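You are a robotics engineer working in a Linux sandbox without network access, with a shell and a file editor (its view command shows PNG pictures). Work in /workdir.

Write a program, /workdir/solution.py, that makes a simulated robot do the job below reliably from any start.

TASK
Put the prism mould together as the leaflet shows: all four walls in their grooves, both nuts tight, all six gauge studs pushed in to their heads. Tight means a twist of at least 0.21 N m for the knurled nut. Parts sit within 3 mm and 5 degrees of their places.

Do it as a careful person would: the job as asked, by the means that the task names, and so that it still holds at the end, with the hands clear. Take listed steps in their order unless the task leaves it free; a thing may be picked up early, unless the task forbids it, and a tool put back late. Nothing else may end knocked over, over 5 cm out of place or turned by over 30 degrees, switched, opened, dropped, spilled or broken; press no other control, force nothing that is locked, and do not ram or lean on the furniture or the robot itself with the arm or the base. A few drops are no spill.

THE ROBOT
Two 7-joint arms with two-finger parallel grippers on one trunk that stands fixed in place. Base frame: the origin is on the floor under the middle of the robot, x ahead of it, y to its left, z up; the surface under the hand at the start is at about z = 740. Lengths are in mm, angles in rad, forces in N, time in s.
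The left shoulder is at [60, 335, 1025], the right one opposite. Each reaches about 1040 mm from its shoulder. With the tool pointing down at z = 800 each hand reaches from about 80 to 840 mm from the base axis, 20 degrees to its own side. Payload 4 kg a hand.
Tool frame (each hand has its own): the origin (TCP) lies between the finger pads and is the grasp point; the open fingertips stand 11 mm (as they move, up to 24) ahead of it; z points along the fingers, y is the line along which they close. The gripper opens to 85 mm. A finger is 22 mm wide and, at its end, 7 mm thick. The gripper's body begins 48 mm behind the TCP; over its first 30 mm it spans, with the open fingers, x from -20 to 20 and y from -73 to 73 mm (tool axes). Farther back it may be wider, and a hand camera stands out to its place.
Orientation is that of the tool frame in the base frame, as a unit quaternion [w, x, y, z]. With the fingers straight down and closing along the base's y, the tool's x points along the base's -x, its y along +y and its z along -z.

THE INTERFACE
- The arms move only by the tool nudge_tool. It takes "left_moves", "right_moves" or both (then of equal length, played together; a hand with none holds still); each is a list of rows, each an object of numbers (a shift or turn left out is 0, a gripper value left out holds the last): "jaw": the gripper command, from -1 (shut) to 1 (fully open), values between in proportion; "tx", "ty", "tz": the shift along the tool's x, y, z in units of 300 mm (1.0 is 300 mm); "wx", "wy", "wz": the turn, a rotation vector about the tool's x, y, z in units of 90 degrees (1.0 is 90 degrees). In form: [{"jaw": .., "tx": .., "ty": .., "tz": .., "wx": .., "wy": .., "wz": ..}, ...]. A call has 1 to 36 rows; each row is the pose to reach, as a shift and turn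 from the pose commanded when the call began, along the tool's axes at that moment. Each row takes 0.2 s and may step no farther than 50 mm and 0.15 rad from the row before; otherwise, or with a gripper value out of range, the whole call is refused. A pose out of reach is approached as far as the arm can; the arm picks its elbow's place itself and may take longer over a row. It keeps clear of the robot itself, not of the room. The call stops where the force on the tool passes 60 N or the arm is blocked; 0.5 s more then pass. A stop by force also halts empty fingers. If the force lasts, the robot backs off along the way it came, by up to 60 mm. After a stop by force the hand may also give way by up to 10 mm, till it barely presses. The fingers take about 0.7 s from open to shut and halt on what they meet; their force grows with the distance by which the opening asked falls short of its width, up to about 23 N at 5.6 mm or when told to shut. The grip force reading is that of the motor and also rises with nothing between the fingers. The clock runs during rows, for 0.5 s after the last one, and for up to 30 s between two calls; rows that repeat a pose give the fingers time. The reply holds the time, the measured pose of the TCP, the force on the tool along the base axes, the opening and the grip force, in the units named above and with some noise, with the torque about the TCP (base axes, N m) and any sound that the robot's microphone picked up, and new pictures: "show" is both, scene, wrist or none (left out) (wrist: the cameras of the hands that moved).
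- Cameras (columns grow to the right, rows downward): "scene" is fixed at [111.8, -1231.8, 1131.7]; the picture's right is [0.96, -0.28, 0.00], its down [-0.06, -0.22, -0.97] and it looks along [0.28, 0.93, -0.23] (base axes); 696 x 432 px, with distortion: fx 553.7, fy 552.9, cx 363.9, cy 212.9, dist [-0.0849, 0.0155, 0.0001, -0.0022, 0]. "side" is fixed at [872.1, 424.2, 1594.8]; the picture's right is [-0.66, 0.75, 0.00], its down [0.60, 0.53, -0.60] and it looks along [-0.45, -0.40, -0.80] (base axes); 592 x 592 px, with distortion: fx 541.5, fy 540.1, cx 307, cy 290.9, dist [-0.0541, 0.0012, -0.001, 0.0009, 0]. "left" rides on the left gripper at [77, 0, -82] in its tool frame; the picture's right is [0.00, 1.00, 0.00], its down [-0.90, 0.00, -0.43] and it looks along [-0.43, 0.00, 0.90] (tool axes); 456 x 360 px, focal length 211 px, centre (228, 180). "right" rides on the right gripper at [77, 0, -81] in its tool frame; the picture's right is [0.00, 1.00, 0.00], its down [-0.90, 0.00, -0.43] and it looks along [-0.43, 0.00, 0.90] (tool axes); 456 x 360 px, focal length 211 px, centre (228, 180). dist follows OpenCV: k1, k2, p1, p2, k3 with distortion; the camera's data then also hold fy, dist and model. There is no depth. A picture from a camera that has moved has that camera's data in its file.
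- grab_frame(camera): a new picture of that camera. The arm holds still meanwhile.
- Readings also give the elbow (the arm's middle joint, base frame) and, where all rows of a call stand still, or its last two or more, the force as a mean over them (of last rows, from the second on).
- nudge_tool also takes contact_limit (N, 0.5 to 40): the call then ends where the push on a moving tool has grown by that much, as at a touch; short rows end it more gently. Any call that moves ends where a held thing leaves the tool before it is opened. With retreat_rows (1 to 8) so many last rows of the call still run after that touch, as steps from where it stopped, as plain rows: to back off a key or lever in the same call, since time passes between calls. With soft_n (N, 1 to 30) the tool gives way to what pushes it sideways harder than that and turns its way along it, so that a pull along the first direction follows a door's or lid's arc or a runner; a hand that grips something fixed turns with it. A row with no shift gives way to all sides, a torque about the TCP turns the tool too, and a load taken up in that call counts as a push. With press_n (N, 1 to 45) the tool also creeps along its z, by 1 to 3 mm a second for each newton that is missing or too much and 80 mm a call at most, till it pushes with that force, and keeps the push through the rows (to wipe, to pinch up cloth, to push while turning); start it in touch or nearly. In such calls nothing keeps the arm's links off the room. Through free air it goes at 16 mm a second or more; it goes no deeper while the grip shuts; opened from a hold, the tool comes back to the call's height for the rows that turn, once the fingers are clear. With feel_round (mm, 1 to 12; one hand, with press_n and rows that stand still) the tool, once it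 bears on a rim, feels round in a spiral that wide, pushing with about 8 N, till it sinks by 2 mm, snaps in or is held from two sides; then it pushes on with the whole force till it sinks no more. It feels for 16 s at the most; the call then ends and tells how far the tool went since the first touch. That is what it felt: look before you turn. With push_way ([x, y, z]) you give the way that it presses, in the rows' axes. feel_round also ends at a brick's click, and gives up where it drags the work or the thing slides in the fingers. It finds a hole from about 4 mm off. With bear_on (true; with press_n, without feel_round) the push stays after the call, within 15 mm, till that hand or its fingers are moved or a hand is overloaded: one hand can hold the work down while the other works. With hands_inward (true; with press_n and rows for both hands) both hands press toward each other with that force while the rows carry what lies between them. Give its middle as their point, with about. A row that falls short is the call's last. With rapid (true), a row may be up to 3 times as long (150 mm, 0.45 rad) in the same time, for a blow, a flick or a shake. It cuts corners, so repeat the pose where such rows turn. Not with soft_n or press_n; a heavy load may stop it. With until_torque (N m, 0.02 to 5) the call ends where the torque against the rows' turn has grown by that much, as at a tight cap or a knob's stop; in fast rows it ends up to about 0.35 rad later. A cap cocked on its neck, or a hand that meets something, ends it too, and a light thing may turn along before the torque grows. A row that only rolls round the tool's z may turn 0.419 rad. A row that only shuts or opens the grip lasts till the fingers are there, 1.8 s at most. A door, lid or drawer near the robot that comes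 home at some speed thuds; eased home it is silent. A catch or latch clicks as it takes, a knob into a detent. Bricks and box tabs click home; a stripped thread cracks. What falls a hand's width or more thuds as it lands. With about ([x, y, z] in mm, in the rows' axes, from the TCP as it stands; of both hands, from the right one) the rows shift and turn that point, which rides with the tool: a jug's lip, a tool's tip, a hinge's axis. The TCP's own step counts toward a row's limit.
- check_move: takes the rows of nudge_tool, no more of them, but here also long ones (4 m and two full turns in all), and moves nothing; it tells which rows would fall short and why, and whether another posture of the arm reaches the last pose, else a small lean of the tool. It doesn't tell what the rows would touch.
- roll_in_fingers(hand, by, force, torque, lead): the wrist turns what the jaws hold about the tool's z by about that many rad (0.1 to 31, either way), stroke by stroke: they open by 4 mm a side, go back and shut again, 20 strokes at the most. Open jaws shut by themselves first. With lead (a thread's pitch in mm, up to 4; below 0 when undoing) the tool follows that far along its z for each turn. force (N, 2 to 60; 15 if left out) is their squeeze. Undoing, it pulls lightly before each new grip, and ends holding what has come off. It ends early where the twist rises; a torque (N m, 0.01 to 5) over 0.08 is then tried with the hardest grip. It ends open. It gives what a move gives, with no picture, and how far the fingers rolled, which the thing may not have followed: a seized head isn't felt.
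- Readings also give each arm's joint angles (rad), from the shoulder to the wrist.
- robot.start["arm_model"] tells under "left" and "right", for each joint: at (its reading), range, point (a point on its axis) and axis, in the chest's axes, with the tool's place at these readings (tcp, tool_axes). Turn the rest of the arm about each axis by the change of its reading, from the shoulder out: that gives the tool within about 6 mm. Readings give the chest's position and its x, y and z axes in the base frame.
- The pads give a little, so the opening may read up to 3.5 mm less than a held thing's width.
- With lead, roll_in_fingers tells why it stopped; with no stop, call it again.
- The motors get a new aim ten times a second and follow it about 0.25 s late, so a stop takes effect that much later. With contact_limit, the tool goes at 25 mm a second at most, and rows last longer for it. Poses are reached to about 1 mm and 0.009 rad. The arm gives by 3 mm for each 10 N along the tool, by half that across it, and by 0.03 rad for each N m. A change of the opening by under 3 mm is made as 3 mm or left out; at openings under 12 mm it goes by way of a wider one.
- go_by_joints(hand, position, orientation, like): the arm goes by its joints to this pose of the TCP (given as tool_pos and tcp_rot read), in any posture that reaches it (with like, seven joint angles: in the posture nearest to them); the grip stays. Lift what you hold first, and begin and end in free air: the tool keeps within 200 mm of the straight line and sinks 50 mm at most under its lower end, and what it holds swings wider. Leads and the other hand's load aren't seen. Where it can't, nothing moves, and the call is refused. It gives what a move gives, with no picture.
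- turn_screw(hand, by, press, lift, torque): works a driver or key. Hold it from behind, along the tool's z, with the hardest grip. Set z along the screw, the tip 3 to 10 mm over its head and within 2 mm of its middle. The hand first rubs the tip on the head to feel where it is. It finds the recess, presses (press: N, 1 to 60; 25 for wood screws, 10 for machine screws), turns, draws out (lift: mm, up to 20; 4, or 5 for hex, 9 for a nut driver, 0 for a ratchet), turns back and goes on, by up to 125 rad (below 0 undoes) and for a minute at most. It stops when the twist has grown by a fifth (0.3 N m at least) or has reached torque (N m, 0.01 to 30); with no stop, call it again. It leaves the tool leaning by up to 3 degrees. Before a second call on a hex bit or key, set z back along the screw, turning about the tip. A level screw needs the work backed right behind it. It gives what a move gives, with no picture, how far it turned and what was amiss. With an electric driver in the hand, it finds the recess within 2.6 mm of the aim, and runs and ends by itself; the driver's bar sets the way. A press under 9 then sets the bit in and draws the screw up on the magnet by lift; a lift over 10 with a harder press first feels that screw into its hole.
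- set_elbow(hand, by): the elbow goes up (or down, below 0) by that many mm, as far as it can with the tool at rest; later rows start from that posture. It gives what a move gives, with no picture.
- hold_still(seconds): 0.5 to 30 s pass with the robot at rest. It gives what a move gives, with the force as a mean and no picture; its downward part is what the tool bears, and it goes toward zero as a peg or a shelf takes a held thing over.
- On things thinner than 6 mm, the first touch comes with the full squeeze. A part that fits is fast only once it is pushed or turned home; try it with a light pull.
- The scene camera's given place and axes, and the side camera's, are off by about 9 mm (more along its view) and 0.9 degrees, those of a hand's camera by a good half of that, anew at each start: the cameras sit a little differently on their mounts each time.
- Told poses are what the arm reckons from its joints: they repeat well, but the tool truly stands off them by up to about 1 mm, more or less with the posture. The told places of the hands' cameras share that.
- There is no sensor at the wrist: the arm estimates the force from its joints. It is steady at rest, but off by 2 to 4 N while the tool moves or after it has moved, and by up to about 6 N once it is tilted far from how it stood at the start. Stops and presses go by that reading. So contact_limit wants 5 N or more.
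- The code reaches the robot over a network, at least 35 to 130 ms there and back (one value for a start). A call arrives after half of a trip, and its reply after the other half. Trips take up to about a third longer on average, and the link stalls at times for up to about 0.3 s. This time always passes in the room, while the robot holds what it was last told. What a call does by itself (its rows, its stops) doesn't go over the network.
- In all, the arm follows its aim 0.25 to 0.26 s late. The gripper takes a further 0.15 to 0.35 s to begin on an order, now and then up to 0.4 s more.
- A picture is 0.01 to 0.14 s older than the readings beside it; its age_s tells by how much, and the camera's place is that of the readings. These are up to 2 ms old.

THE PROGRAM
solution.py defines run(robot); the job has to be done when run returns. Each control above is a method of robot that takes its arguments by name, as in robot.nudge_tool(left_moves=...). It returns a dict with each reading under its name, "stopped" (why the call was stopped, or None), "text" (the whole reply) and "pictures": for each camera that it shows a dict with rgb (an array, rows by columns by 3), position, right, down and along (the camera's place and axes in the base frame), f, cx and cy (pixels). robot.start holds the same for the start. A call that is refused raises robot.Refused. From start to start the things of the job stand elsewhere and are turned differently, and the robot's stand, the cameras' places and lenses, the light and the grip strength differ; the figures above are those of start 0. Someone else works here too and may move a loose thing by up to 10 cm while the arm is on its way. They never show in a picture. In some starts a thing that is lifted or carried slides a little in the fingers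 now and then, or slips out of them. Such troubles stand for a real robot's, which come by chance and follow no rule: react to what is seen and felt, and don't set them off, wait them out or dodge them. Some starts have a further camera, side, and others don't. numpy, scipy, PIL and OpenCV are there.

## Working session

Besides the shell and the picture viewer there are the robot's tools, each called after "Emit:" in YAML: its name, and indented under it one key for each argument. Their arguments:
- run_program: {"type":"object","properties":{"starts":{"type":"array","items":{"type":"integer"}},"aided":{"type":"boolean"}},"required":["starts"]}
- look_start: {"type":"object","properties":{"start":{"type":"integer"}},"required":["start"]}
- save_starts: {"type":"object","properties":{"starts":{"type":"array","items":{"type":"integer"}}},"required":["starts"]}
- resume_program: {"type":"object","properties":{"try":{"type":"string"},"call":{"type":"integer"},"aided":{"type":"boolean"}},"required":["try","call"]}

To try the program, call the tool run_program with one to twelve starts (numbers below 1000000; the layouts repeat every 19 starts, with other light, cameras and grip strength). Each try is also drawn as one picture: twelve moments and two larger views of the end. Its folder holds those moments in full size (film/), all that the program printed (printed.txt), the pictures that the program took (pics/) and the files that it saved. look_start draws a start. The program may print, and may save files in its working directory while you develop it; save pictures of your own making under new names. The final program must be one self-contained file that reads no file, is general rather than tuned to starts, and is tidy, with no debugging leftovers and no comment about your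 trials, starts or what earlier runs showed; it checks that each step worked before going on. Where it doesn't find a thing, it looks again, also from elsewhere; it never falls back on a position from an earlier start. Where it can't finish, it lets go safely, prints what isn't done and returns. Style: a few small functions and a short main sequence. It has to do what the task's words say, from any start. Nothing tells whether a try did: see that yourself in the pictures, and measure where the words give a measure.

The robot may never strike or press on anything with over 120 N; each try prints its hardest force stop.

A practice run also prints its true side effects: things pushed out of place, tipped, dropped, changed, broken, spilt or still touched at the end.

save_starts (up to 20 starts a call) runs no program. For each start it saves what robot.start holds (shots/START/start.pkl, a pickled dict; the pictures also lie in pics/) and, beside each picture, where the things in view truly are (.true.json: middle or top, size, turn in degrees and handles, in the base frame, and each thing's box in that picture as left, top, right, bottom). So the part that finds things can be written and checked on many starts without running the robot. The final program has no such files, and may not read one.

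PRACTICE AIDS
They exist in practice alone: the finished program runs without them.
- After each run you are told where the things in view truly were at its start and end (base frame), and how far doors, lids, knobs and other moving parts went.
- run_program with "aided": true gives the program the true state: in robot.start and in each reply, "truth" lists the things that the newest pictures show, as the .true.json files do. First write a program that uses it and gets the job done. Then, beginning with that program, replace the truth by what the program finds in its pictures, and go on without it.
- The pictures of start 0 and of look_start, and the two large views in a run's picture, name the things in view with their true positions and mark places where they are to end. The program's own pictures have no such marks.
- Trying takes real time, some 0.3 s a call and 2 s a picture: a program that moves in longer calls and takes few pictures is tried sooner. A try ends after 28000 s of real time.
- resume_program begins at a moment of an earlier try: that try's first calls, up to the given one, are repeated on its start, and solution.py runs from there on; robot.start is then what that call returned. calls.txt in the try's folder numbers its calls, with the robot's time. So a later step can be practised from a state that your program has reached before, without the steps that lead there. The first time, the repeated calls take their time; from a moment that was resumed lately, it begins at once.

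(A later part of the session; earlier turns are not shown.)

Emit:
run_program:
  starts: [31,32,34,35,36,37,101,103,104,105,115,118]

```text
start 31: the program ran to its end; ended at 1465 s after 582 calls; force stops 0; side effects: none; picture: runs/017_start31/film.png
truly, at the start (base frame, mm): mould base middle [612.0, 142.0, 774.0], turned -91.0 degrees; end plate middle [712.0, -62.0, 760.0], turned -42.0 degrees; end plate middle [451.0, 130.0, 760.0], turned -1.0 degrees; mould wall middle [562.0, 303.0, 760.0], turned 164.0 degrees; mould wall middle [719.0, 355.0, 760.0], turned -102.0 degrees; mould wall middle [552.0, 453.0, 766.0], turned -99.0 degrees; mould wall middle [601.0, 444.0, 766.0], turned -99.0 degrees; gauge stud middle [399.0, -30.0, 747.0], turned -100.0 degrees; gauge stud middle [511.0, -125.0, 747.0], turned -88.0 degrees; gauge stud middle [601.0, -133.0, 747.0], turned -109.0 degrees; gauge stud middle [414.0, -240.0, 747.0], turned -60.0 degrees; gauge stud middle [431.0, -176.0, 747.0], turned -87.0 degrees; gauge stud middle [692.0, -229.0, 747.0], turned -101.0 degrees; knurled nut middle [462.0, -15.0, 747.0], turned 57.0 degrees; knurled nut middle [415.0, -93.0, 747.0], turned 86.0 degrees; wooden holder middle [527.0, 457.0, 748.0], turned -99.0 degrees
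truly, at the end (base frame, mm): mould base middle [612.0, 142.0, 774.0], turned -91.0 degrees; end plate middle [611.0, 54.0, 774.0], turned -91.0 degrees; end plate middle [613.0, 230.0, 774.0], turned 89.0 degrees; mould wall middle [687.0, 141.0, 774.0], turned -91.0 degrees; mould wall middle [587.0, 143.0, 774.0], turned -91.0 degrees; mould wall middle [537.0, 143.0, 774.0], turned 89.0 degrees; mould wall middle [637.0, 142.0, 774.0], turned 89.0 degrees; gauge stud middle [563.0, 236.0, 774.0], turned -18.0 degrees; gauge stud middle [613.0, 236.0, 774.0], turned -12.0 degrees; gauge stud middle [561.0, 49.0, 774.0], turned 18.0 degrees; gauge stud middle [660.0, 48.0, 774.0], turned -97.0 degrees; gauge stud middle [664.0, 236.0, 774.0], turned 147.0 degrees; gauge stud middle [611.0, 48.0, 774.0], turned -164.0 degrees; knurled nut middle [521.0, 230.0, 801.0], turned 173.0 degrees; knurled nut middle [703.0, 53.0, 801.0], turned 63.0 degrees; wooden holder middle [527.0, 457.0, 748.0], turned -99.0 degrees

start 32: the program ran to its end; ended at 1596 s after 635 calls; force stops 0; side effects: none; picture: runs/017_start32/film.png
truly, at the start (base frame, mm): mould base middle [569.0, -7.0, 774.0], turned 17.0 degrees; end plate middle [514.0, -204.0, 760.0], turned -103.0 degrees; end plate middle [518.0, 182.0, 760.0], turned 86.0 degrees; mould wall middle [360.0, 317.0, 760.0], turned 108.0 degrees; mould wall middle [722.0, 308.0, 760.0], turned 84.0 degrees; mould wall middle [543.0, 300.0, 766.0], turned -90.0 degrees; mould wall middle [593.0, 300.0, 766.0], turned -90.0 degrees; gauge stud middle [359.0, -284.0, 747.0], turned -89.0 degrees; gauge stud middle [358.0, -212.0, 747.0], turned -62.0 degrees; gauge stud middle [446.0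, -277.0, 747.0], turned -95.0 degrees; gauge stud middle [403.0, -302.0, 747.0], turned -96.0 degrees; gauge stud middle [515.0, -293.0, 747.0], turned -66.0 degrees; gauge stud middle [669.0, -392.0, 747.0], turned -58.0 degrees; knurled nut middle [656.0, -217.0, 747.0], turned 41.0 degrees; knurled nut middle [559.0, -475.0, 747.0], turned 19.0 degrees; wooden holder middle [518.0, 300.0, 748.0], turned -90.0 degrees
truly, at the end (base frame, mm): mould base middle [569.0, -7.0, 774.0], turned 17.0 degrees; end plate middle [484.0, -32.0, 774.0], turned -163.0 degrees; end plate middle [653.0, 18.0, 774.0], turned 16.0 degrees; mould wall middle [548.0, 65.0, 774.0], turned -164.0 degrees; mould wall middle [576.0, -31.0, 774.0], turned 17.0 degrees; mould wall middle [590.0, -79.0, 774.0], turned 16.0 degrees; mould wall middle [561.0, 17.0, 774.0], turned 16.0 degrees; gauge stud middle [674.0, -29.0, 774.0], turned -77.0 degrees; gauge stud middle [493.0, -81.0, 774.0], turned 56.0 degrees; gauge stud middle [659.0, 19.0, 774.0], turned -108.0 degrees; gauge stud middle [645.0, 68.0, 774.0], turned -47.0 degrees; gauge stud middle [464.0, 15.0, 774.0], turned -108.0 degrees; gauge stud middle [479.0, -34.0, 774.0], turned -104.0 degrees; knurled nut middle [627.0, 106.0, 801.0], turned 34.0 degrees; knurled nut middle [511.0, -120.0, 801.0], turned -141.0 degrees; wooden holder middle [517.0, 300.0, 748.0], turned -90.0 degrees

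start 34: the program ran to its end; ended at 1481 s after 578 calls; force stops 0; side effects: none; picture: runs/017_start34/film.png
truly, at the start (base frame, mm): mould base middle [549.0, -84.0, 774.0], turned -90.0 degrees; end plate middle [523.0, -246.0, 760.0], turned 100.0 degrees; end plate middle [496.0, 85.0, 760.0], turned 104.0 degrees; mould wall middle [678.0, 228.0, 760.0], turned 56.0 degrees; mould wall middle [436.0, 280.0, 766.0], turned -77.0 degrees; mould wall middle [485.0, 291.0, 766.0], turned -77.0 degrees; mould wall middle [534.0, 302.0, 766.0], turned -77.0 degrees; gauge stud middle [351.0, -275.0, 747.0], turned -119.0 degrees; gauge stud middle [580.0, -315.0, 747.0], turned -78.0 degrees; gauge stud middle [521.0, -342.0, 747.0], turned -112.0 degrees; gauge stud middle [428.0, -464.0, 747.0], turned -75.0 degrees; gauge stud middle [599.0, -422.0, 747.0], turned -52.0 degrees; gauge stud middle [412.0, -330.0, 747.0], turned -114.0 degrees; knurled nut middle [720.0, -326.0, 747.0], turned 62.0 degrees; knurled nut middle [366.0, -395.0, 747.0], turned -50.0 degrees; wooden holder middle [461.0, 286.0, 748.0], turned -77.0 degrees
truly, at the end (base frame, mm): mould base middle [549.0, -84.0, 774.0], turned -90.0 degrees; end plate middle [549.0, -171.0, 774.0], turned -90.0 degrees; end plate middle [549.0, 5.0, 774.0], turned 90.0 degrees; mould wall middle [574.0, -83.0, 774.0], turned 90.0 degrees; mould wall middle [524.0, -83.0, 774.0], turned -90.0 degrees; mould wall middle [624.0, -83.0, 774.0], turned -90.0 degrees; mould wall middle [474.0, -84.0, 774.0], turned 90.0 degrees; gauge stud middle [600.0, 11.0, 774.0], turned -169.0 degrees; gauge stud middle [549.0, 11.0, 774.0], turned -11.0 degrees; gauge stud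 middle [499.0, -177.0, 774.0], turned 154.0 degrees; gauge stud middle [598.0, -177.0, 774.0], turned -95.0 degrees; gauge stud middle [548.0, -177.0, 774.0], turned -93.0 degrees; gauge stud middle [499.0, 11.0, 774.0], turned 12.0 degrees; knurled nut middle [457.0, 4.0, 801.0], turned 146.0 degrees; knurled nut middle [641.0, -172.0, 801.0], turned -133.0 degrees; wooden holder middle [461.0, 286.0, 748.0], turned -77.0 degrees

start 35: the program ran to its end; ended at 1482 s after 565 calls; force stops 0; side effects: none; picture: runs/017_start35/film.png
truly, at the start (base frame, mm): mould base middle [611.0, 23.0, 774.0], turned 95.0 degrees; end plate middle [352.0, -15.0, 760.0], turned 177.0 degrees; end plate middle [358.0, 265.0, 760.0], turned -19.0 degrees; mould wall middle [443.0, 350.0, 766.0], turned -90.0 degrees; mould wall middle [493.0, 350.0, 766.0], turned -90.0 degrees; mould wall middle [707.0, 360.0, 760.0], turned 96.0 degrees; mould wall middle [586.0, 209.0, 760.0], turned -166.0 degrees; gauge stud middle [417.0, -207.0, 747.0], turned -109.0 degrees; gauge stud middle [481.0, -155.0, 747.0], turned -105.0 degrees; gauge stud middle [640.0, -133.0, 747.0], turned -87.0 degrees; gauge stud middle [510.0, -252.0, 747.0], turned -106.0 degrees; gauge stud middle [373.0, -326.0, 747.0], turned -123.0 degrees; gauge stud middle [434.0, -313.0, 747.0], turned -123.0 degrees; knurled nut middle [444.0, -404.0, 747.0], turned 153.0 degrees; knurled nut middle [454.0, -77.0, 747.0], turned -69.0 degrees; wooden holder middle [518.0, 350.0, 748.0], turned -90.0 degrees
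truly, at the end (base frame, mm): mould base middle [612.0, 23.0, 774.0], turned 95.0 degrees; end plate middle [605.0, 111.0, 774.0], turned 95.0 degrees; end plate middle [618.0, -64.0, 774.0], turned -85.0 degrees; mould wall middle [587.0, 21.0, 774.0], turned 95.0 degrees; mould wall middle [537.0, 17.0, 774.0], turned 95.0 degrees; mould wall middle [687.0, 30.0, 774.0], turned -85.0 degrees; mould wall middle [637.0, 25.0, 774.0], turned -85.0 degrees; gauge stud middle [604.0, 117.0, 774.0], turned -9.0 degrees; gauge stud middle [654.0, 121.0, 774.0], turned -164.0 degrees; gauge stud middle [569.0, -74.0, 774.0], turned 27.0 degrees; gauge stud middle [554.0, 113.0, 774.0], turned 20.0 degrees; gauge stud middle [619.0, -70.0, 774.0], turned -136.0 degrees; gauge stud middle [669.0, -66.0, 774.0], turned -162.0 degrees; knurled nut middle [711.0, -57.0, 801.0], turned 75.0 degrees; knurled nut middle [512.0, 103.0, 801.0], turned -16.0 degrees; wooden holder middle [517.0, 350.0, 748.0], turned -90.0 degrees

start 36: the program ran to its end; ended at 1382 s after 498 calls; force stops 0; side effects: none; picture: runs/017_start36/film.png
truly, at the start (base frame, mm): mould base middle [487.0, 127.0, 774.0], turned 103.0 degrees; end plate middle [675.0, -143.0, 760.0], turned -105.0 degrees; end plate middle [564.0, 324.0, 760.0], turned 75.0 degrees; mould wall middle [368.0, 381.0, 760.0], turned -97.0 degrees; mould wall middle [687.0, 528.0, 760.0], turned 122.0 degrees; mould wall middle [534.0, 460.0, 766.0], turned -84.0 degrees; mould wall middle [584.0, 465.0, 766.0], turned -84.0 degrees; gauge stud middle [375.0, -133.0, 747.0], turned -121.0 degrees; gauge stud middle [504.0, -135.0, 747.0], turned -96.0 degrees; gauge stud middle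 [624.0, -66.0, 747.0], turned -96.0 degrees; gauge stud middle [443.0, -100.0, 747.0], turned -117.0 degrees; gauge stud middle [467.0, -234.0, 747.0], turned -117.0 degrees; gauge stud middle [522.0, -241.0, 747.0], turned -83.0 degrees; knurled nut middle [367.0, -245.0, 747.0], turned -35.0 degrees; knurled nut middle [648.0, -239.0, 747.0], turned -62.0 degrees; wooden holder middle [509.0, 457.0, 748.0], turned -84.0 degrees
truly, at the end (base frame, mm): mould base middle [487.0, 127.0, 774.0], turned 103.0 degrees; end plate middle [506.0, 41.0, 774.0], turned -77.0 degrees; end plate middle [467.0, 213.0, 774.0], turned 103.0 degrees; mould wall middle [413.0, 110.0, 774.0], turned -77.0 degrees; mould wall middle [559.0, 144.0, 774.0], turned 103.0 degrees; mould wall middle [511.0, 133.0, 774.0], turned -77.0 degrees; mould wall middle [462.0, 121.0, 774.0], turned 103.0 degrees; gauge stud middle [375.0, -133.0, 747.0], turned -121.0 degrees; gauge stud middle [504.0, -135.0, 747.0], turned -96.0 degrees; gauge stud middle [624.0, -66.0, 747.0], turned -96.0 degrees; gauge stud middle [443.0, -100.0, 747.0], turned -117.0 degrees; gauge stud middle [467.0, -234.0, 747.0], turned -117.0 degrees; gauge stud middle [522.0, -241.0, 747.0], turned -83.0 degrees; knurled nut middle [377.0, 192.0, 801.0], turned 43.0 degrees; knurled nut middle [596.0, 62.0, 801.0], turned -162.0 degrees

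start 37: the program ran to its end; ended at 1461 s after 569 calls; force stops 0; side effects: none; picture: runs/017_start37/film.png
truly, at the start (base frame, mm): mould base middle [498.0, -27.0, 774.0], turned -23.0 degrees; end plate middle [363.0, -344.0, 760.0], turned 163.0 degrees; end plate middle [546.0, 176.0, 760.0], turned 90.0 degrees; mould wall middle [358.0, 347.0, 760.0], turned 73.0 degrees; mould wall middle [493.0, 300.0, 766.0], turned -90.0 degrees; mould wall middle [543.0, 300.0, 766.0], turned -90.0 degrees; mould wall middle [693.0, 297.0, 760.0], turned -119.0 degrees; gauge stud middle [479.0, -210.0, 747.0], turned -61.0 degrees; gauge stud middle [507.0, -275.0, 747.0], turned -99.0 degrees; gauge stud middle [615.0, -311.0, 747.0], turned -116.0 degrees; gauge stud middle [443.0, -329.0, 747.0], turned -79.0 degrees; gauge stud middle [594.0, -376.0, 747.0], turned -114.0 degrees; gauge stud middle [463.0, -401.0, 747.0], turned -62.0 degrees; knurled nut middle [682.0, -40.0, 747.0], turned -179.0 degrees; knurled nut middle [598.0, -232.0, 747.0], turned 46.0 degrees; wooden holder middle [518.0, 300.0, 748.0], turned -90.0 degrees
truly, at the end (base frame, mm): mould base middle [498.0, -27.0, 774.0], turned -23.0 degrees; end plate middle [579.0, -62.0, 774.0], turned -23.0 degrees; end plate middle [417.0, 9.0, 774.0], turned 157.0 degrees; mould wall middle [528.0, 43.0, 774.0], turned -23.0 degrees; mould wall middle [489.0, -49.0, 774.0], turned 157.0 degrees; mould wall middle [508.0, -3.0, 774.0], turned 157.0 degrees; mould wall middle [469.0, -96.0, 774.0], turned -23.0 degrees; gauge stud middle [431.0, 57.0, 774.0], turned -9.0 degrees; gauge stud middle [585.0, -64.0, 774.0], turned 93.0 degrees; gauge stud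 middle [412.0, 11.0, 774.0], turned -15.0 degrees; gauge stud middle [604.0, -18.0, 774.0], turned -80.0 degrees; gauge stud middle [565.0, -110.0, 774.0], turned -100.0 degrees; gauge stud middle [392.0, -35.0, 774.0], turned 146.0 degrees; knurled nut middle [381.0, -77.0, 801.0], turned -59.0 degrees; knurled nut middle [615.0, 24.0, 801.0], turned 31.0 degrees; wooden holder middle [518.0, 300.0, 748.0], turned -90.0 degrees

start 101: the program ran to its end; ended at 751 s after 345 calls; force stops 0; side effects: none; picture: runs/017_start101/film.png
truly, at the start (base frame, mm): mould base middle [505.0, 27.0, 774.0], turned 114.0 degrees; end plate middle [460.0, -327.0, 760.0], turned 84.0 degrees; end plate middle [431.0, 271.0, 760.0], turned -58.0 degrees; mould wall middle [393.0, 445.0, 766.0], turned -95.0 degrees; mould wall middle [443.0, 441.0, 766.0], turned -95.0 degrees; mould wall middle [620.0, 417.0, 760.0], turned 104.0 degrees; mould wall middle [542.0, 432.0, 766.0], turned -95.0 degrees; gauge stud middle [377.0, -156.0, 747.0], turned -113.0 degrees; gauge stud middle [442.0, -191.0, 747.0], turned -68.0 degrees; gauge stud middle [591.0, -162.0, 747.0], turned -120.0 degrees; gauge stud middle [448.0, -263.0, 747.0], turned -94.0 degrees; gauge stud middle [372.0, -262.0, 747.0], turned -113.0 degrees; gauge stud middle [585.0, -229.0, 747.0], turned -101.0 degrees; knurled nut middle [725.0, -106.0, 747.0], turned 40.0 degrees; knurled nut middle [714.0, -44.0, 747.0], turned 52.0 degrees; wooden holder middle [467.0, 439.0, 748.0], turned -95.0 degrees
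truly, at the end (base frame, mm): mould base middle [505.0, 27.0, 774.0], turned 114.0 degrees; end plate middle [541.0, -54.0, 774.0], turned -66.0 degrees; end plate middle [470.0, 108.0, 774.0], turned 114.0 degrees; mould wall middle [393.0, 445.0, 766.0], turned -95.0 degrees; mould wall middle [443.0, 441.0, 766.0], turned -95.0 degrees; mould wall middle [620.0, 417.0, 760.0], turned 104.0 degrees; mould wall middle [542.0, 432.0, 766.0], turned -95.0 degrees; gauge stud middle [377.0, -156.0, 747.0], turned -113.0 degrees; gauge stud middle [442.0, -191.0, 747.0], turned -68.0 degrees; gauge stud middle [591.0, -162.0, 747.0], turned -120.0 degrees; gauge stud middle [448.0, -263.0, 747.0], turned -94.0 degrees; gauge stud middle [372.0, -262.0, 747.0], turned -113.0 degrees; gauge stud middle [658.0, -155.0, 747.0], turned 64.0 degrees; knurled nut middle [660.0, -85.0, 747.0], turned 134.0 degrees; knurled nut middle [714.0, -44.0, 747.0], turned 52.0 degrees; wooden holder middle [467.0, 439.0, 748.0], turned -95.0 degrees

start 103: the program ran to its end; ended at 1955 s after 875 calls; force stops 0; side effects: none; picture: runs/017_start103/film.png
truly, at the start (base frame, mm): mould base middle [640.0, -39.0, 774.0], turned -90.0 degrees; end plate middle [473.0, -215.0, 760.0], turned 8.0 degrees; end plate middle [690.0, 160.0, 760.0], turned 79.0 degrees; mould wall middle [468.0, 275.0, 760.0], turned 77.0 degrees; mould wall middle [479.0, 90.0, 760.0], turned -80.0 degrees; mould wall middle [638.0, 310.0, 766.0], turned -91.0 degrees; mould wall middle [842.0, 330.0, 760.0], turned -66.0 degrees; gauge stud middle [532.0, -216.0, 747.0], turned -73.0 degrees; gauge stud middle [609.0, -294.0, 747.0], turned -89.0 degrees; gauge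 stud middle [722.0, -259.0, 747.0], turned -67.0 degrees; gauge stud middle [573.0, -265.0, 747.0], turned -91.0 degrees; gauge stud middle [473.0, -374.0, 747.0], turned -109.0 degrees; gauge stud middle [603.0, -403.0, 747.0], turned -82.0 degrees; knurled nut middle [862.0, -438.0, 747.0], turned 20.0 degrees; knurled nut middle [752.0, -196.0, 747.0], turned -155.0 degrees; wooden holder middle [613.0, 311.0, 748.0], turned -91.0 degrees
truly, at the end (base frame, mm): mould base middle [640.0, -39.0, 774.0], turned -90.0 degrees; end plate middle [640.0, -127.0, 774.0], turned -89.0 degrees; end plate middle [640.0, 49.0, 774.0], turned 90.0 degrees; mould wall middle [582.0, -16.0, 783.0], turned 73.0 degrees; mould wall middle [478.0, 90.0, 760.0], turned -80.0 degrees; mould wall middle [565.0, -40.0, 801.0], turned 90.0 degrees; mould wall middle [842.0, 330.0, 760.0], turned -66.0 degrees; gauge stud middle [533.0, -219.0, 747.0], turned -64.0 degrees; gauge stud middle [609.0, -294.0, 747.0], turned -89.0 degrees; gauge stud middle [722.0, -259.0, 747.0], turned -67.0 degrees; gauge stud middle [573.0, -265.0, 747.0], turned -91.0 degrees; gauge stud middle [473.0, -374.0, 747.0], turned -109.0 degrees; gauge stud middle [603.0, -403.0, 747.0], turned -82.0 degrees; knurled nut middle [547.0, 48.0, 807.0], turned 58.0 degrees; knurled nut middle [732.0, -126.0, 807.0], turned 115.0 degrees; leaflet middle [953.0, -65.0, 873.0], turned -96.0 degrees

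start 104: the program ran to its end; ended at 2876 s after 1402 calls; force stops 0; side effects: none; picture: runs/017_start104/film.png
truly, at the start (base frame, mm): mould base middle [491.0, -19.0, 774.0], turned -94.0 degrees; end plate middle [313.0, -126.0, 760.0], turned 13.0 degrees; end plate middle [439.0, 172.0, 760.0], turned 70.0 degrees; mould wall middle [674.0, 171.0, 760.0], turned 91.0 degrees; mould wall middle [396.0, 325.0, 766.0], turned -94.0 degrees; mould wall middle [600.0, 347.0, 760.0], turned 106.0 degrees; mould wall middle [496.0, 317.0, 766.0], turned -94.0 degrees; gauge stud middle [338.0, -268.0, 747.0], turned -93.0 degrees; gauge stud middle [421.0, -302.0, 747.0], turned -80.0 degrees; gauge stud middle [468.0, -278.0, 747.0], turned -70.0 degrees; gauge stud middle [382.0, -393.0, 747.0], turned -79.0 degrees; gauge stud middle [444.0, -390.0, 747.0], turned -96.0 degrees; gauge stud middle [520.0, -359.0, 747.0], turned -104.0 degrees; knurled nut middle [569.0, -235.0, 747.0], turned -148.0 degrees; knurled nut middle [417.0, -172.0, 747.0], turned -57.0 degrees; wooden holder middle [421.0, 323.0, 748.0], turned -94.0 degrees
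truly, at the end (base frame, mm): mould base middle [491.0, -19.0, 774.0], turned -94.0 degrees; end plate middle [484.0, -107.0, 774.0], turned -94.0 degrees; end plate middle [497.0, 68.0, 774.0], turned 86.0 degrees; mould wall middle [416.0, -14.0, 774.0], turned -94.0 degrees; mould wall middle [465.0, -17.0, 774.0], turned -94.0 degrees; mould wall middle [516.0, -21.0, 774.0], turned 86.0 degrees; mould wall middle [565.0, -25.0, 774.0], turned -94.0 degrees; gauge stud middle [338.0, -268.0, 747.0], turned -93.0 degrees; gauge stud middle [498.0, 74.0, 774.0], turned -19.0 degrees; gauge stud middle [468.0, -278.0, 747.0], turned -70.0 degrees; gauge stud middle [382.0, -393.0, 747.0], turned -79.0 degrees; gauge stud middle [464.0, -217.0, 747.0], turned 146.0 degrees; gauge stud middle [547.0, 70.0, 774.0], turned 165.0 degrees; knurled nut middle [406.0, 75.0, 801.0], turned -22.0 degrees; knurled nut middle [576.0, -114.0, 807.0], turned 146.0 degrees; leaflet middle [798.0, -103.0, 873.0], turned -89.0 degrees

start 105: the program ran to its end; ended at 1659 s after 777 calls; force stops 0; side effects: none; picture: runs/017_start105/film.png
truly, at the start (base frame, mm): mould base middle [419.0, -1.0, 774.0], turned -87.0 degrees; end plate middle [519.0, -220.0, 760.0], turned -92.0 degrees; end plate middle [456.0, 140.0, 760.0], turned 93.0 degrees; mould wall middle [342.0, 318.0, 766.0], turned -83.0 degrees; mould wall middle [391.0, 324.0, 766.0], turned -83.0 degrees; mould wall middle [441.0, 331.0, 766.0], turned -83.0 degrees; mould wall middle [638.0, 233.0, 760.0], turned -82.0 degrees; gauge stud middle [458.0, -155.0, 747.0], turned -110.0 degrees; gauge stud middle [372.0, -238.0, 747.0], turned -73.0 degrees; gauge stud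 middle [533.0, -166.0, 747.0], turned -111.0 degrees; gauge stud middle [486.0, -285.0, 747.0], turned -62.0 degrees; gauge stud middle [354.0, -329.0, 747.0], turned -127.0 degrees; gauge stud middle [597.0, -310.0, 747.0], turned -86.0 degrees; knurled nut middle [311.0, -478.0, 747.0], turned -109.0 degrees; knurled nut middle [317.0, -231.0, 747.0], turned -134.0 degrees; wooden holder middle [416.0, 328.0, 748.0], turned -83.0 degrees
truly, at the end (base frame, mm): mould base middle [419.0, -1.0, 774.0], turned -87.0 degrees; end plate middle [415.0, 87.0, 774.0], turned 93.0 degrees; end plate middle [423.0, -89.0, 774.0], turned -87.0 degrees; mould wall middle [342.0, 318.0, 766.0], turned -83.0 degrees; mould wall middle [391.0, 324.0, 766.0], turned -82.0 degrees; mould wall middle [441.0, 331.0, 766.0], turned -83.0 degrees; mould wall middle [638.0, 233.0, 760.0], turned -82.0 degrees; gauge stud middle [458.0, -155.0, 747.0], turned -110.0 degrees; gauge stud middle [497.0, 175.0, 747.0], turned -180.0 degrees; gauge stud middle [533.0, -166.0, 747.0], turned -111.0 degrees; gauge stud middle [376.0, -162.0, 747.0], turned 90.0 degrees; gauge stud middle [354.0, -329.0, 747.0], turned -127.0 degrees; gauge stud middle [597.0, -310.0, 747.0], turned -86.0 degrees; knurled nut middle [323.0, 82.0, 807.0], turned -15.0 degrees; knurled nut middle [376.0, 238.0, 747.0], turned -79.0 degrees; wooden holder middle [416.0, 328.0, 748.0], turned -83.0 degrees

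start 115: the program ran to its end; ended at 815 s after 374 calls; force stops 0; side effects: none; picture: runs/017_start115/film.png
truly, at the start (base frame, mm): mould base middle [565.0, 91.0, 774.0], turned -77.0 degrees; end plate middle [360.0, -88.0, 760.0], turned -11.0 degrees; end plate middle [613.0, 326.0, 760.0], turned 86.0 degrees; mould wall middle [545.0, 470.0, 766.0], turned -77.0 degrees; mould wall middle [408.0, 288.0, 760.0], turned 91.0 degrees; mould wall middle [390.0, 524.0, 760.0], turned 95.0 degrees; mould wall middle [731.0, 186.0, 760.0], turned 90.0 degrees; gauge stud middle [447.0, -131.0, 747.0], turned -80.0 degrees; gauge stud middle [499.0, -120.0, 747.0], turned -100.0 degrees; gauge stud middle [655.0, -131.0, 747.0], turned -93.0 degrees; gauge stud middle [392.0, -247.0, 747.0], turned -60.0 degrees; gauge stud middle [493.0, -188.0, 747.0], turned -90.0 degrees; gauge stud middle [597.0, -112.0, 747.0], turned -115.0 degrees; knurled nut middle [622.0, -253.0, 747.0], turned 24.0 degrees; knurled nut middle [619.0, -193.0, 747.0], turned -128.0 degrees; wooden holder middle [619.0, 487.0, 748.0], turned -77.0 degrees
truly, at the end (base frame, mm): mould base middle [565.0, 91.0, 774.0], turned -77.0 degrees; end plate middle [584.0, 5.0, 774.0], turned -77.0 degrees; end plate middle [545.0, 177.0, 774.0], turned 103.0 degrees; mould wall middle [545.0, 470.0, 766.0], turned -77.0 degrees; mould wall middle [408.0, 288.0, 760.0], turned 91.0 degrees; mould wall middle [390.0, 524.0, 760.0], turned 95.0 degrees; mould wall middle [731.0, 186.0, 760.0], turned 90.0 degrees; gauge stud middle [447.0, -131.0, 747.0], turned -80.0 degrees; gauge stud middle [499.0, -120.0, 747.0], turned -100.0 degrees; gauge stud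 middle [691.0, -138.0, 747.0], turned 123.0 degrees; gauge stud middle [392.0, -247.0, 747.0], turned -60.0 degrees; gauge stud middle [493.0, -188.0, 747.0], turned -90.0 degrees; gauge stud middle [597.0, -112.0, 747.0], turned -115.0 degrees; knurled nut middle [622.0, -253.0, 747.0], turned 24.0 degrees; knurled nut middle [748.0, -107.0, 754.0], turned -179.0 degrees; wooden holder middle [619.0, 487.0, 748.0], turned -77.0 degrees

start 118: the program ran to its end; ended at 1367 s after 645 calls; force stops 0; side effects: none; picture: runs/017_start118/film.png
truly, at the start (base frame, mm): mould base middle [534.0, -59.0, 774.0], turned 91.0 degrees; end plate middle [554.0, -209.0, 760.0], turned -91.0 degrees; end plate middle [634.0, 102.0, 760.0], turned -101.0 degrees; mould wall middle [364.0, 114.0, 760.0], turned 103.0 degrees; mould wall middle [555.0, 335.0, 766.0], turned -87.0 degrees; mould wall middle [434.0, 275.0, 760.0], turned -88.0 degrees; mould wall middle [589.0, 180.0, 760.0], turned 168.0 degrees; gauge stud middle [415.0, -265.0, 747.0], turned -70.0 degrees; gauge stud middle [620.0, -297.0, 747.0], turned -126.0 degrees; gauge stud middle [491.0, -296.0, 747.0], turned -106.0 degrees; gauge stud middle [373.0, -395.0, 747.0], turned -98.0 degrees; gauge stud middle [465.0, -401.0, 747.0], turned -91.0 degrees; gauge stud middle [563.0, -334.0, 747.0], turned -113.0 degrees; knurled nut middle [520.0, -461.0, 747.0], turned -44.0 degrees; knurled nut middle [362.0, -223.0, 747.0], turned -118.0 degrees; wooden holder middle [580.0, 336.0, 748.0], turned -87.0 degrees
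truly, at the end (base frame, mm): mould base middle [534.0, -59.0, 774.0], turned 91.0 degrees; end plate middle [535.0, -148.0, 774.0], turned -89.0 degrees; end plate middle [532.0, 29.0, 774.0], turned 91.0 degrees; mould wall middle [364.0, 114.0, 760.0], turned 103.0 degrees; mould wall middle [555.0, 335.0, 766.0], turned -87.0 degrees; mould wall middle [434.0, 275.0, 760.0], turned -88.0 degrees; mould wall middle [589.0, 180.0, 760.0], turned 168.0 degrees; gauge stud middle [415.0, -265.0, 747.0], turned -70.0 degrees; gauge stud middle [620.0, -297.0, 747.0], turned -126.0 degrees; gauge stud middle [491.0, -296.0, 747.0], turned -106.0 degrees; gauge stud middle [373.0, -395.0, 747.0], turned -98.0 degrees; gauge stud middle [465.0, -401.0, 747.0], turned -91.0 degrees; gauge stud middle [563.0, -334.0, 747.0], turned -113.0 degrees; knurled nut middle [620.0, -178.0, 747.0], turned -4.0 degrees; knurled nut middle [475.0, 62.0, 754.0], turned 93.0 degrees; wooden holder middle [580.0, 336.0, 748.0], turned -87.0 degrees
```

```bash
cd /workdir; for s in 31 32 34 35 36 37 101 115 118; do echo "== $s"; grep -E "DROP|Looking again|Error|Enough|put together|Not in|fallen|hand over" runs/017_start$s/dbg.txt | cut -c1-150; done
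```

```text
== 31
 582 1464.6 The mould is put together.
== 32
 635 1596.0 The mould is put together.
== 34
 578 1480.5 The mould is put together.
== 35
 565 1482.4 The mould is put together.
== 36
 365 1110.2 Looking again: the arm did not get where it was sent
 395 1171.7 Looking again: the arm did not get where it was sent
 422 1227.0 Looking again: the arm did not get where it was sent
 452 1291.4 Looking again: the arm did not get where it was sent
 494 1368.9 fallen? gauge stud 0.86 4 [ 520.72 -226.42  746.85] [-0.  0.  1.] True
 498 1382.2 Looking again: the arm did not get where it was sent
    if _state['rounds']>_drop['n']+5 or _state['t']>2700: raise Enough()
<run_path>.Enough
== 37
 569 1461.4 The mould is put together.
== 101
 103  228.1 DROP 1 end plate [104.8  212.99  88.99] [ 495.36 -209.6   873.09]
 104  229.4 Looking again: the end plate slipped out
 146  311.7 fallen? end plate 0.87 4 [ 565.29 -205.92  746.98] [-0. -1. -0.] False
 160  351.4 hand over 0.00 [450.     0.   854.43] [ 1.  0. -0.]
 232  511.4 DROP 2 nut [-83.58 133.25  79.71] [636.15 -62.47 849.96]
 233  512.9 Looking again: the nut slipped out
 279  618.6 fallen? gauge stud 0.83 4 [ 447.04 -204.24  746.89] [ 0. -0.  1.] True
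 291  646.5 Looking again: the nut slipped out
 333  731.5 fallen? nut 0.85 3 [660.4  -87.17 744.39] [-0.    0.02 -1.  ] False
 345  751.0 fallen? gauge stud 0.85 4 [ 376.93 -252.31  746.89] [-0.  0.  1.] True
ValueError: zero-size array to reduction operation minimum which has no identity
== 115
 143  315.8 DROP 1 nut [  24.32 -219.93   80.  ] [ 638.98 -120.27  849.95]
 144  317.4 Looking again: the nut slipped out
 186  402.5 fallen? nut 0.88 4 [ 749.61 -110.4   753.2 ] [-1.    0.02 -0.  ] False
 186  402.5 Looking again: no hand can take up the fallen nut
 230  515.5 fallen? nut 0.88 4 [ 750.46 -110.44  752.53] [-1.   -0.03 -0.04] False
 230  515.5 Looking again: no hand can take up the fallen nut
 270  600.3 fallen? nut 0.84 4 [ 750.04 -110.5   752.53] [-0.98  0.2   0.  ] False
 282  620.8 fallen? gauge stud 0.82 4 [ 386.38 -236.88  746.88] [-0.  0.  1.] True
 282  620.8 Looking again: no hand can take up the fallen nut
 322  704.3 fallen? nut 0.86 4 [ 749.95 -110.73  752.85] [-0.99 -0.12 -0.02] False
 322  704.3 Looking again: no hand can take up the fallen nut
 362  795.1 fallen? nut 0.87 4 [ 749.58 -110.46  752.94] [-0.98  0.19  0.01] False
 374  815.0 fallen? gauge stud 0.83 4 [ 494.41 -176.73  746.82] [-0.  0.  1.] True
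 374  815.0 Looking again: no hand can take up the fallen nut
    if _state['rounds']>_drop['n']+5 or _state['t']>2700: raise Enough()
<run_path>.Enough
== 118
 143  315.0 DROP 1 nut [ 82.66 -91.09  78.29] [ 619.05 -146.09  849.6 ]
 144  316.6 Looking again: the nut slipped out
 188  418.9 DROP 2 nut [ 91.84 -88.22  78.87] [ 629.29 -143.55  849.96]
 189  420.3 Looking again: the nut slipped out
 235  529.5 fallen? nut 0.80 4 [ 593.46 -211.6   745.01] [-0.28 -0.12  0.95] False
 247  548.1 fallen? gauge stud 0.77 4 [ 420.9  -274.26  746.87] [ 0. -0.  1.] True
 256  570.2 Looking again: the nut is no longer where it was
 327  725.5 Looking again: the nut does not find its way in
 374  816.1 fallen? gauge stud 0.80 4 [ 420.7  -274.13  746.92] [ 0. -0.  1.] True
 416  899.4 Looking again: the nut does not find its way in
 463 1001.0 DROP 3 nut [ 5.95 39.12 77.23] [540.19 -18.36 849.17]
 464 1002.6 Looking again: the nut slipped out
 510 1105.9 fallen? gauge stud 0.77 4 [ 420.84 -274.15  746.82] [-0. -0.  1.] True
 522 1130.4 DROP 4 nut [26.56  6.97 79.15] [561.97 -50.22 850.34]
 523 1131.9 Looking again: the nut slipped out
 565 1217.5 fallen? nut 0.71 1 [473.13  64.2  749.54] [-1.   -0.01 -0.04] False
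 591 1263.4 fallen? nut 0.76 3 [472.63  63.71 752.13] [-0.99  0.15 -0.01] False
 591 1263.4 Looking again: no hand can take up the fallen nut
 631 1343.6 fallen? nut 0.74 3 [472.87  63.69 753.45] [-1.    0.08  0.05] False
 645 1367.2 fallen? gauge stud 0.83 4 [ 421.01 -273.76  745.44] [ 0.06 -0.11  0.99] False
 645 1367.2 Looking again: no hand can take up the fallen nut
    if _state['rounds']>_drop['n']+5 or _state['t']>2700: raise Enough()
<run_path>.Enough
```

```bash
cd /workdir; for s in 103 104 105; do echo "== $s"; grep -E "DROP|Looking again|Error|Enough|put together|Not in|fallen|hand over" runs/017_start$s/dbg.txt | cut -c1-150 | awk '!/fallen/ || $(NF-7)+0>0.5 || 1' | awk '{if($3=="fallen?"){s=($4=="gauge"||$4=="end")?$6:$5; if(s<0.55)next} print}'; done
```

```text
== 103
  66  160.0 DROP 1 end plate [ -0.22 -87.37  87.07] [ 639.97 -124.61  871.79]
  67  161.8 Looking again: the end plate slipped out
 109  246.0 fallen? end plate 0.96 4 [ 616.01 -173.11  760.7 ] [-0.    1.   -0.01] False
 121  282.5 fallen? gauge stud 0.85 4 [ 535.43 -229.17  745.44] [ 0.05 -0.07  1.  ] False
 135  309.9 hand over 0.00 [450.     0.   854.51] [-1.  0. -0.]
 169  389.6 DROP 2 end plate [-115.79 -117.71   87.69] [ 524.67 -154.93  871.94]
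 170  391.0 Looking again: the end plate slipped out
 216  500.4 fallen? end plate 0.96 4 [ 494.   -173.81  753.55] [-0.    0.94 -0.35] False
 230  537.8 hand over 0.00 [450.     0.   854.37] [-1.  0. -0.]
 304  697.8 DROP 3 end plate [ 0.39 88.03 88.27] [637.72  50.89 872.21]
 305  699.4 Looking again: the end plate slipped out
 430  970.8 DROP 4 nut [-105.36   53.96   77.61] [534.14  15.65 849.97]
 431  972.4 Looking again: the nut slipped out
 471 1046.5 fallen? nut 0.84 3 [488.44  -7.63 749.57] [0. 0. 1.] True
 480 1066.8 Looking again: the fingers missed the nut
 522 1153.5 fallen? nut 0.88 4 [488.36  -8.33 749.54] [-0.  0.  1.] True
 567 1240.9 DROP 5 wall [-134.48  205.65   91.11] [502.41 166.96 863.78]
 568 1242.2 Looking again: the wall slipped out
 619 1366.3 DROP 6 wall [-72.58   0.52  94.31] [567.81 -38.59 867.24]
 620 1367.6 Looking again: the wall slipped out
 664 1456.5 fallen? wall 0.92 4 [570.24 -13.92 795.13] [-0.28 -0.07  0.96] False
 703 1551.1 DROP 7 wall [-72.11   0.77  93.89] [567.49 -37.72 867.23]
 704 1552.5 Looking again: the wall slipped out
 790 1727.8 Looking again: the wall is not in its place
 830 1810.1 fallen? wall 0.89 4 [564.09 -37.34 799.7 ] [-0.28 -0.    0.96] False
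 842 1842.3 fallen? wall 0.82 1 [ 256.67 -132.51  748.13] [ 0.01 -0.81 -0.58] False
 842 1842.3 fallen? wall 0.82 1 [ 268.88 -129.88  762.59] [-0.08  0.81 -0.58] False
 842 1842.3 fallen? wall 0.68 2 [ 882.08 -217.78  803.24] [-0.39  0.34 -0.86] False
 854 1874.8 fallen? wall 0.77 1 [ 801.61 -224.65  783.88] [-0.46  0.21 -0.86] False
 854 1874.8 fallen? wall 0.67 2 [ 392.44 -538.45  757.77] [-0.01  0.44 -0.9 ] False
 866 1906.5 fallen? wall 0.75 2 [843.36  10.18 811.79] [-0.85  0.35  0.39] False
 871 1949.8 Looking again: the arm did not get where it was sent
 873 1952.5 Looking again: the arm did not get where it was sent
 875 1955.0 Looking again: the arm did not get where it was sent
    if _state['rounds']>_drop['n']+5 or _state['t']>2700: raise Enough()
<run_path>.Enough
== 104
 147  321.1 Looking again: the end plate does not find its way in
 194  422.1 DROP 1 end plate [ 0.54 87.64 88.46] [ 483.53 -104.91  872.97]
 195  423.6 Looking again: the end plate slipped out
 241  531.1 fallen? end plate 0.88 4 [470.57 -51.62 772.62] [-0.    0.01  1.  ] False
 253  555.7 fallen? gauge stud 0.85 4 [ 336.09 -279.38  746.87] [-0. -0.  1.] True
 286  617.2 DROP 2 end plate [ 32.35 -17.44  87.98] [455.14   2.28 872.81]
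 287  618.7 Looking again: the end plate slipped out
 380  806.2 DROP 3 nut [28.79 10.65 77.26] [462.9  -31.99 848.87]
 381  807.7 Looking again: the nut slipped out
 423  890.0 fallen? gauge stud 0.86 4 [ 335.91 -279.09  746.9 ] [ 0. -0.  1.] True
 466  979.2 Looking again: the nut does not find its way in
 513 1080.0 DROP 4 nut [ 92.68 -90.58  77.39] [407.02  78.32 849.59]
 514 1081.5 Looking again: the nut slipped out
 618 1309.5 Looking again: the nut does not find its way in
 667 1425.9 DROP 5 nut [-42.53  30.03  77.88] [528.44 -45.08 849.92]
 668 1427.3 Looking again: the nut slipped out
 722 1527.7 fallen? nut 0.87 4 [514.19 -20.89 762.65] [-0.02  0.04  1.  ] False
 734 1545.6 fallen? gauge stud 0.85 4 [ 336.22 -279.09  746.92] [ 0. -0.  1.] True
 769 1615.0 DROP 6 nut [-80.67  72.27  78.43] [562.52 -96.39 850.16]
 770 1616.6 Looking again: the nut slipped out
 812 1701.1 fallen? nut 0.79 4 [553.91 -76.68 762.87] [-0.07  0.05  1.  ] False
 964 1993.4 DROP 7 wall [-63.64 -93.35  90.56] [558.79  69.09 864.05]
 965 1994.8 Looking again: the wall slipped out
1013 2095.2 fallen? gauge stud 0.86 4 [ 335.82 -279.24  746.87] [-0. -0.  1.] True
1031 2129.8 DROP 8 wall [ 119.68 -335.27  177.41] [394.6  325.37 950.48]
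1032 2131.2 Looking again: the wall slipped out
1079 2227.7 DROP 9 wall [24.67 -0.34 92.78] [463.24 -17.22 866.47]
1080 2229.1 Looking again: the wall slipped out
1124 2309.0 fallen? wall 0.90 1 [ 242.04 -201.71  754.17] [ 0.    0.91 -0.42] False
1124 2309.0 fallen? wall 0.83 1 [418.87 282.7  750.38] [ 0.01  0.79 -0.61] False
1124 2309.0 fallen? wall 0.80 1 [238.19 -37.   745.93] [-0.    0.88 -0.47] False
1124 2309.0 fallen? wall 0.80 1 [416.47 277.08 757.85] [ 0.   -0.79 -0.61] False
1124 2309.0 fallen? wall 0.74 1 [ 686.2  -399.19  766.01] [-0. -0.  1.] True
1124 2309.0 fallen? wall 0.55 1 [ 788.87 -151.18  797.65] [-0.49  0.77 -0.41] False
1136 2333.1 fallen? wall 0.86 1 [454.02 242.08 800.71] [-0.67  0.42 -0.61] False
1136 2333.1 fallen? wall 0.84 4 [474.86 -11.77 793.89] [-0.26 -0.03  0.97] False
1148 2360.6 fallen? gauge stud 0.84 4 [ 336.17 -279.15  746.9 ] [ 0. -0.  1.] True
1185 2428.9 DROP 10 wall [ 72.85 -73.22 190.36] [421.37  59.27 964.54]
1186 2430.3 Looking again: the wall slipped out
1399 2869.7 DROP 11 gauge stud [36.67 57.26 75.92] [450.59 -70.6  848.09]
1400 2872.0 Looking again: the gauge stud slipped out
    if _state['rounds']>_drop['n']+5 or _state['t']>2700: raise Enough()
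<run_path>.Enough
== 105
 140  308.7 DROP 1 nut [ 97.11 -10.5   79.73] [321.31   3.95 850.25]
 141  310.3 Looking again: the nut slipped out
 197  418.7 fallen? nut 0.85 4 [321.26 -46.66 762.75] [-0.01  0.08  1.  ] False
 209  439.0 fallen? gauge stud 0.78 4 [ 595.73 -298.08  746.84] [-0.  0.  1.] True
 221  458.8 fallen? gauge stud 0.76 4 [ 480.31 -274.32  745.11] [-0.19  0.06  0.98] False
 278  576.2 DROP 2 nut [ 90.92 -89.05  77.06] [323.58  83.8  849.59]
 279  577.8 Looking again: the nut slipped out
 325  685.3 fallen? gauge stud 0.77 4 [ 376.62 -250.43  744.75] [0.06 0.16 0.99] False
 367  772.6 Looking again: the nut does not find its way in
 414  872.2 fallen? nut 0.85 4 [590.39   4.63 744.48] [-0.14  0.09  0.99] False
 426  893.0 fallen? gauge stud 0.81 4 [ 377.1  -250.76  744.33] [ 0.04 -0.1   0.99] False
 480 1001.8 DROP 3 nut [ 92.03 -87.99  77.1 ] [321.72  82.71 849.24]
 481 1003.4 Looking again: the nut slipped out
 523 1090.0 DROP 4 nut [ 85.3  -93.62  75.97] [326.22  89.52 849.15]
 524 1091.5 Looking again: the nut slipped out
 566 1174.3 fallen? gauge stud 0.75 4 [ 596.65 -298.66  746.89] [-0.  0.  1.] True
 590 1211.9 fallen? gauge stud 0.77 4 [ 377.01 -175.34  744.75] [ 0.08 -0.13  0.99] False
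 597 1229.3 Looking again: the fingers missed the nut
 641 1329.2 fallen? gauge stud 0.83 4 [484.25 175.15 746.84] [-0.  0.  1.] True
 650 1353.0 Looking again: the fingers missed the nut
 692 1438.4 fallen? gauge stud 0.83 4 [ 377.13 -175.7   744.59] [ 0.03 -0.09  1.  ] False
 737 1550.4 Looking again: no hand can take a nut to its place
 777 1658.6 fallen? gauge stud 0.78 4 [ 377.23 -175.44  746.86] [-0. -0.  1.] True
 777 1658.6 Looking again: no hand can take a nut to its place
    if _state['rounds']>_drop['n']+5 or _state['t']>2700: raise Enough()
<run_path>.Enough
```

```bash
cd /workdir; awk '$1>=355 && $1<=370' runs/017_start36/dbg.txt | cut -c1-220; awk '$1>=388 && $1<=396' runs/017_start36/dbg.txt | cut -c1-220 | tail -5; echo; awk '$1>=864' runs/017_start103/dbg.txt | grep -v fallen | cut -c1-220 | head -20; echo; grep -A25 Traceback runs/017_start101/dbg.txt | cut -c1-160 | tail -22
```

```text
 359 1099.2   view 105 left
 361 1102.2   view 106 left
 363 1104.6   view 107 left
 363 1104.6 mould 0.91 [0.13 -0.18 -0.21 | -0.01 -0.03 0.08] [486.12 129.11 753.83]
 363 1104.6 seated 0.95 [-0.11 -0.04 -0.54 | -0.06 -0.09 -0.40] [-0.65 -0.42]
 363 1104.6 plan gauge stud 0.60 inf
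 363 1104.6 == gauge stud left [448.99 -86.17 746.82] width 15 cost 0.60 lean [-0.  0.  0.]
 365 1110.2 Looking again: the arm did not get where it was sent
 370 1119.5   view 108 right
 393 1156.9 stock nut
 393 1156.9 stock gauge stud [449. -87. 747.] 0.74 [ 503. -146.  747.] 0.74 [623. -77. 747.] 0.74 [ 521. -226.  747.] 0.74 [ 473. -221.  747.] 0.70 [ 368. -142.  747.] 0.67
 393 1156.9 plan gauge stud 0.60 inf
 393 1156.9 == gauge stud left [448.89 -87.   747.  ] width 15 cost 0.60 lean [-0. -0. -0.]
 395 1171.7 Looking again: the arm did not get where it was sent

 866 1906.5   view 222 right
 866 1906.5 == wall right [843.36  10.18 811.79] width 40 cost 20.21 lean [ 83.4  -25.61   0.  ]
 871 1949.8 Looking again: the arm did not get where it was sent
 873 1952.5 Looking again: the arm did not get where it was sent
 875 1955.0 Looking again: the arm did not get where it was sent
 875 1955.0 Traceback (most recent call last):
  File "solution.py", line 1799, in run
    try: _run(robot)
         ~~~~^^^^^^^
  File "solution.py", line 1708, in run
    work(bench, places, [0] + [25, -25, 10, -10] * 4)
    ~~~~^^^^^^^^^^^^^^^^^^^^^^^^^^^^^^^^^^^^^^^^^^^^^
  File "solution.py", line 1695, in work
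    look_round(bench, swing)
    ~~~~~~~~~~^^^^^^^^^^^^^^
  File "solution.py", line 1796, in look_round
    if _state['rounds']>_drop['n']+5 or _state['t']>2700: raise Enough()
                                                          ^^^^^^^^^^^^^^
<run_path>.Enough

  File "solution.py", line 1708, in run
    work(bench, places, [0] + [25, -25, 10, -10] * 4)
    ~~~~^^^^^^^^^^^^^^^^^^^^^^^^^^^^^^^^^^^^^^^^^^^^^
  File "solution.py", line 1696, in work
    tidy(bench, places, swing)
    ~~~~^^^^^^^^^^^^^^^^^^^^^^
  File "solution.py", line 1662, in tidy
    rescue(bench, part)
    ~~~~~~^^^^^^^^^^^^^
  File "solution.py", line 1647, in rescue
    move = best_move(bench, part, part.pose, [Move(grip.cost, hand, grip) for hand in bench.hands for grip in ways])
  File "solution.py", line 1110, in best_move
    price += effort(bench, move.hand, part, start @ approach, move.grip.width, 12)
             ~~~~~~^^^^^^^^^^^^^^^^^^^^^^^^^^^^^^^^^^^^^^^^^^^^^^^^^^^^^^^^^^^^^^^
  File "solution.py", line 1083, in effort
    room = bench.clearance(points[points[:, 2] > TABLE + 8], part)
  File "solution.py", line 871, in clearance
    least = points[:, 2].min() - TABLE
            ~~~~~~~~~~~~~~~~^^
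    return umr_minimum(a, axis, None, out, keepdims, initial, where)
ValueError: zero-size array to reduction operation minimum which has no identity
```

```bash
cd /workdir; cat dev/rd.py dev/pl.py dev/r2.py | head -120
```

```text
from off import *
SH={s.name:s for s in(BASE,PLATE,WALL,NUT,STUD,LEAFLET)}
def entries(run):
    f=open(f'/workdir/runs/{run}/views.pkl','rb');E=[]
    while True:
        try: E.append(pickle.load(f))
        except (EOFError,pickle.UnpicklingError): break
    return E
class Run:
    def __init__(s,run):
        s.E=entries(run);r=Rb();r.start=pickle.load(open(f'/workdir/runs/{run}/start.pkl','rb'));r.start['pictures']={e['side']:e['picture'] for e in s.E[:2]}
        s.H={k:Hand(r,k) for k in('left','right')}
        for e in s.E:
            if e['cal']: s.H[e['side']].mount=e['mount'];s.H[e['side']].calibrated=True
    def view(s,i):
        e=s.E[i];h=s.H[e['side']];h.reply=dict(e['reply'],pictures={e['side']:e['picture']});return h.view()
    def things(s,i):
        out=[]
        for n,p,pl in s.E[i]['things']: t=Thing(SH[n],p);t.placed=pl;out.append(t)
        return out
    def raw(s,i):
        im=s.E[i]['picture']['rgb'][...,::-1].copy();cv2.putText(im,str(i),(5,15),0,.5,(0,0,255),1);return im
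if __name__=='__main__':
    R=Run(sys.argv[1]);cols=int(sys.argv[2]);sc=float(sys.argv[3]);ims=[]
    for a in sys.argv[4:]:
        if a.endswith('d'):
            i=int(a[:-1]);T=R.things(min(i+1,len(R.E)-1));v=R.view(i)
            if R.E[i]['held']:
                j=min(i+1,len(R.E)-1);g=R.E[j]['grip'] if R.E[j]['held'] else R.E[i]['grip'];P=v.tool@inv(g)
                min([t for t in T if t.shape.name==R.E[i]['held'] and not t.placed],key=lambda t:norm(t.at-P[:3,3])).pose=P
            ims.append(cv2.resize(draw(v,[t for t in T if t.shape is not LEAFLET],3,T),None,fx=sc/3,fy=sc/3,interpolation=cv2.INTER_AREA))
        else: ims.append(cv2.resize(R.raw(int(a)),None,fx=sc,fy=sc,interpolation=cv2.INTER_CUBIC))
    sheet(ims,cols,'/workdir/view/a.png')
from off import *
import _lib
def bench_of(s):
    H,V,T=loadcal(s);b=Bench.__new__(Bench);b.hands=[H['right'],H['left']];b.overviews=V;b.lost=[];b.failed_grips=[]
    b.things=sorted(T,key=lambda t:t.shape is not BASE);b.base.placed=True
    b.things+=find(LEAFLET,RESTS[LEAFLET],V,1)
    return b
if __name__=='__main__':
  for s in [int(a) for a in sys.argv[1:]] or SURVEYS:
    b=bench_of(s);line=''
    t0=time.time()
    for pl in leaflet_places(b):
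        line+=' '+pl.shape.name.split()[-1][0].upper()+':'
        try:
            moves=ways_into(b,pl,b.loose(pl.shape)[0],(pl.mouths[0]-4)*pl.out[2])
            for k in range(3):
                m,direct=plan(b,pl.shape,moves)
                roll=abs(np.arcsin((m.part.pose@m.approach)[2,1])/DEG);m.part.pose=m.goal
                line+=m.hand.side[0]+('~%d'%round(roll) if roll>1 else '')+(',%d'%round(norm(split_turn(m.goal@m.grip.pose)[1])/DEG)+'/%d'%m.hand.posture(m.goal@m.grip.pose)[0] if direct else '>')
                if direct: m.part.placed=True;break
        except Trouble as e: line+='FAIL'
    print(s,'%.0fs'%(time.time()-t0),line,flush=True)
from pl import *
import _lib
b=bench_of(0)
for pl in leaflet_places(b)[:8]:
    t=b.loose(pl.shape)[0];t.pose=b.base.pose@pl.seat;t.placed=True
part=b.loose(STUD)[0];part.askew=True
ways=grips(STUD)+odd_grips(STUD)
for y in(0,40,52):
  out=[]
  for x,phi in((0,0),(10,0),(0,15),(4,30),(0,45),(0,55)):
    part.pose=b.base.pose@shift(x,y,7)@turn('z',90+phi)@shift(-10)
    m=best_move(b,part,part.pose,[Move(g.cost,h,g) for h in b.hands for g in ways]);out.append('%d/%d: %.0f'%(x,phi,m.cost))
  print(y,out)
```

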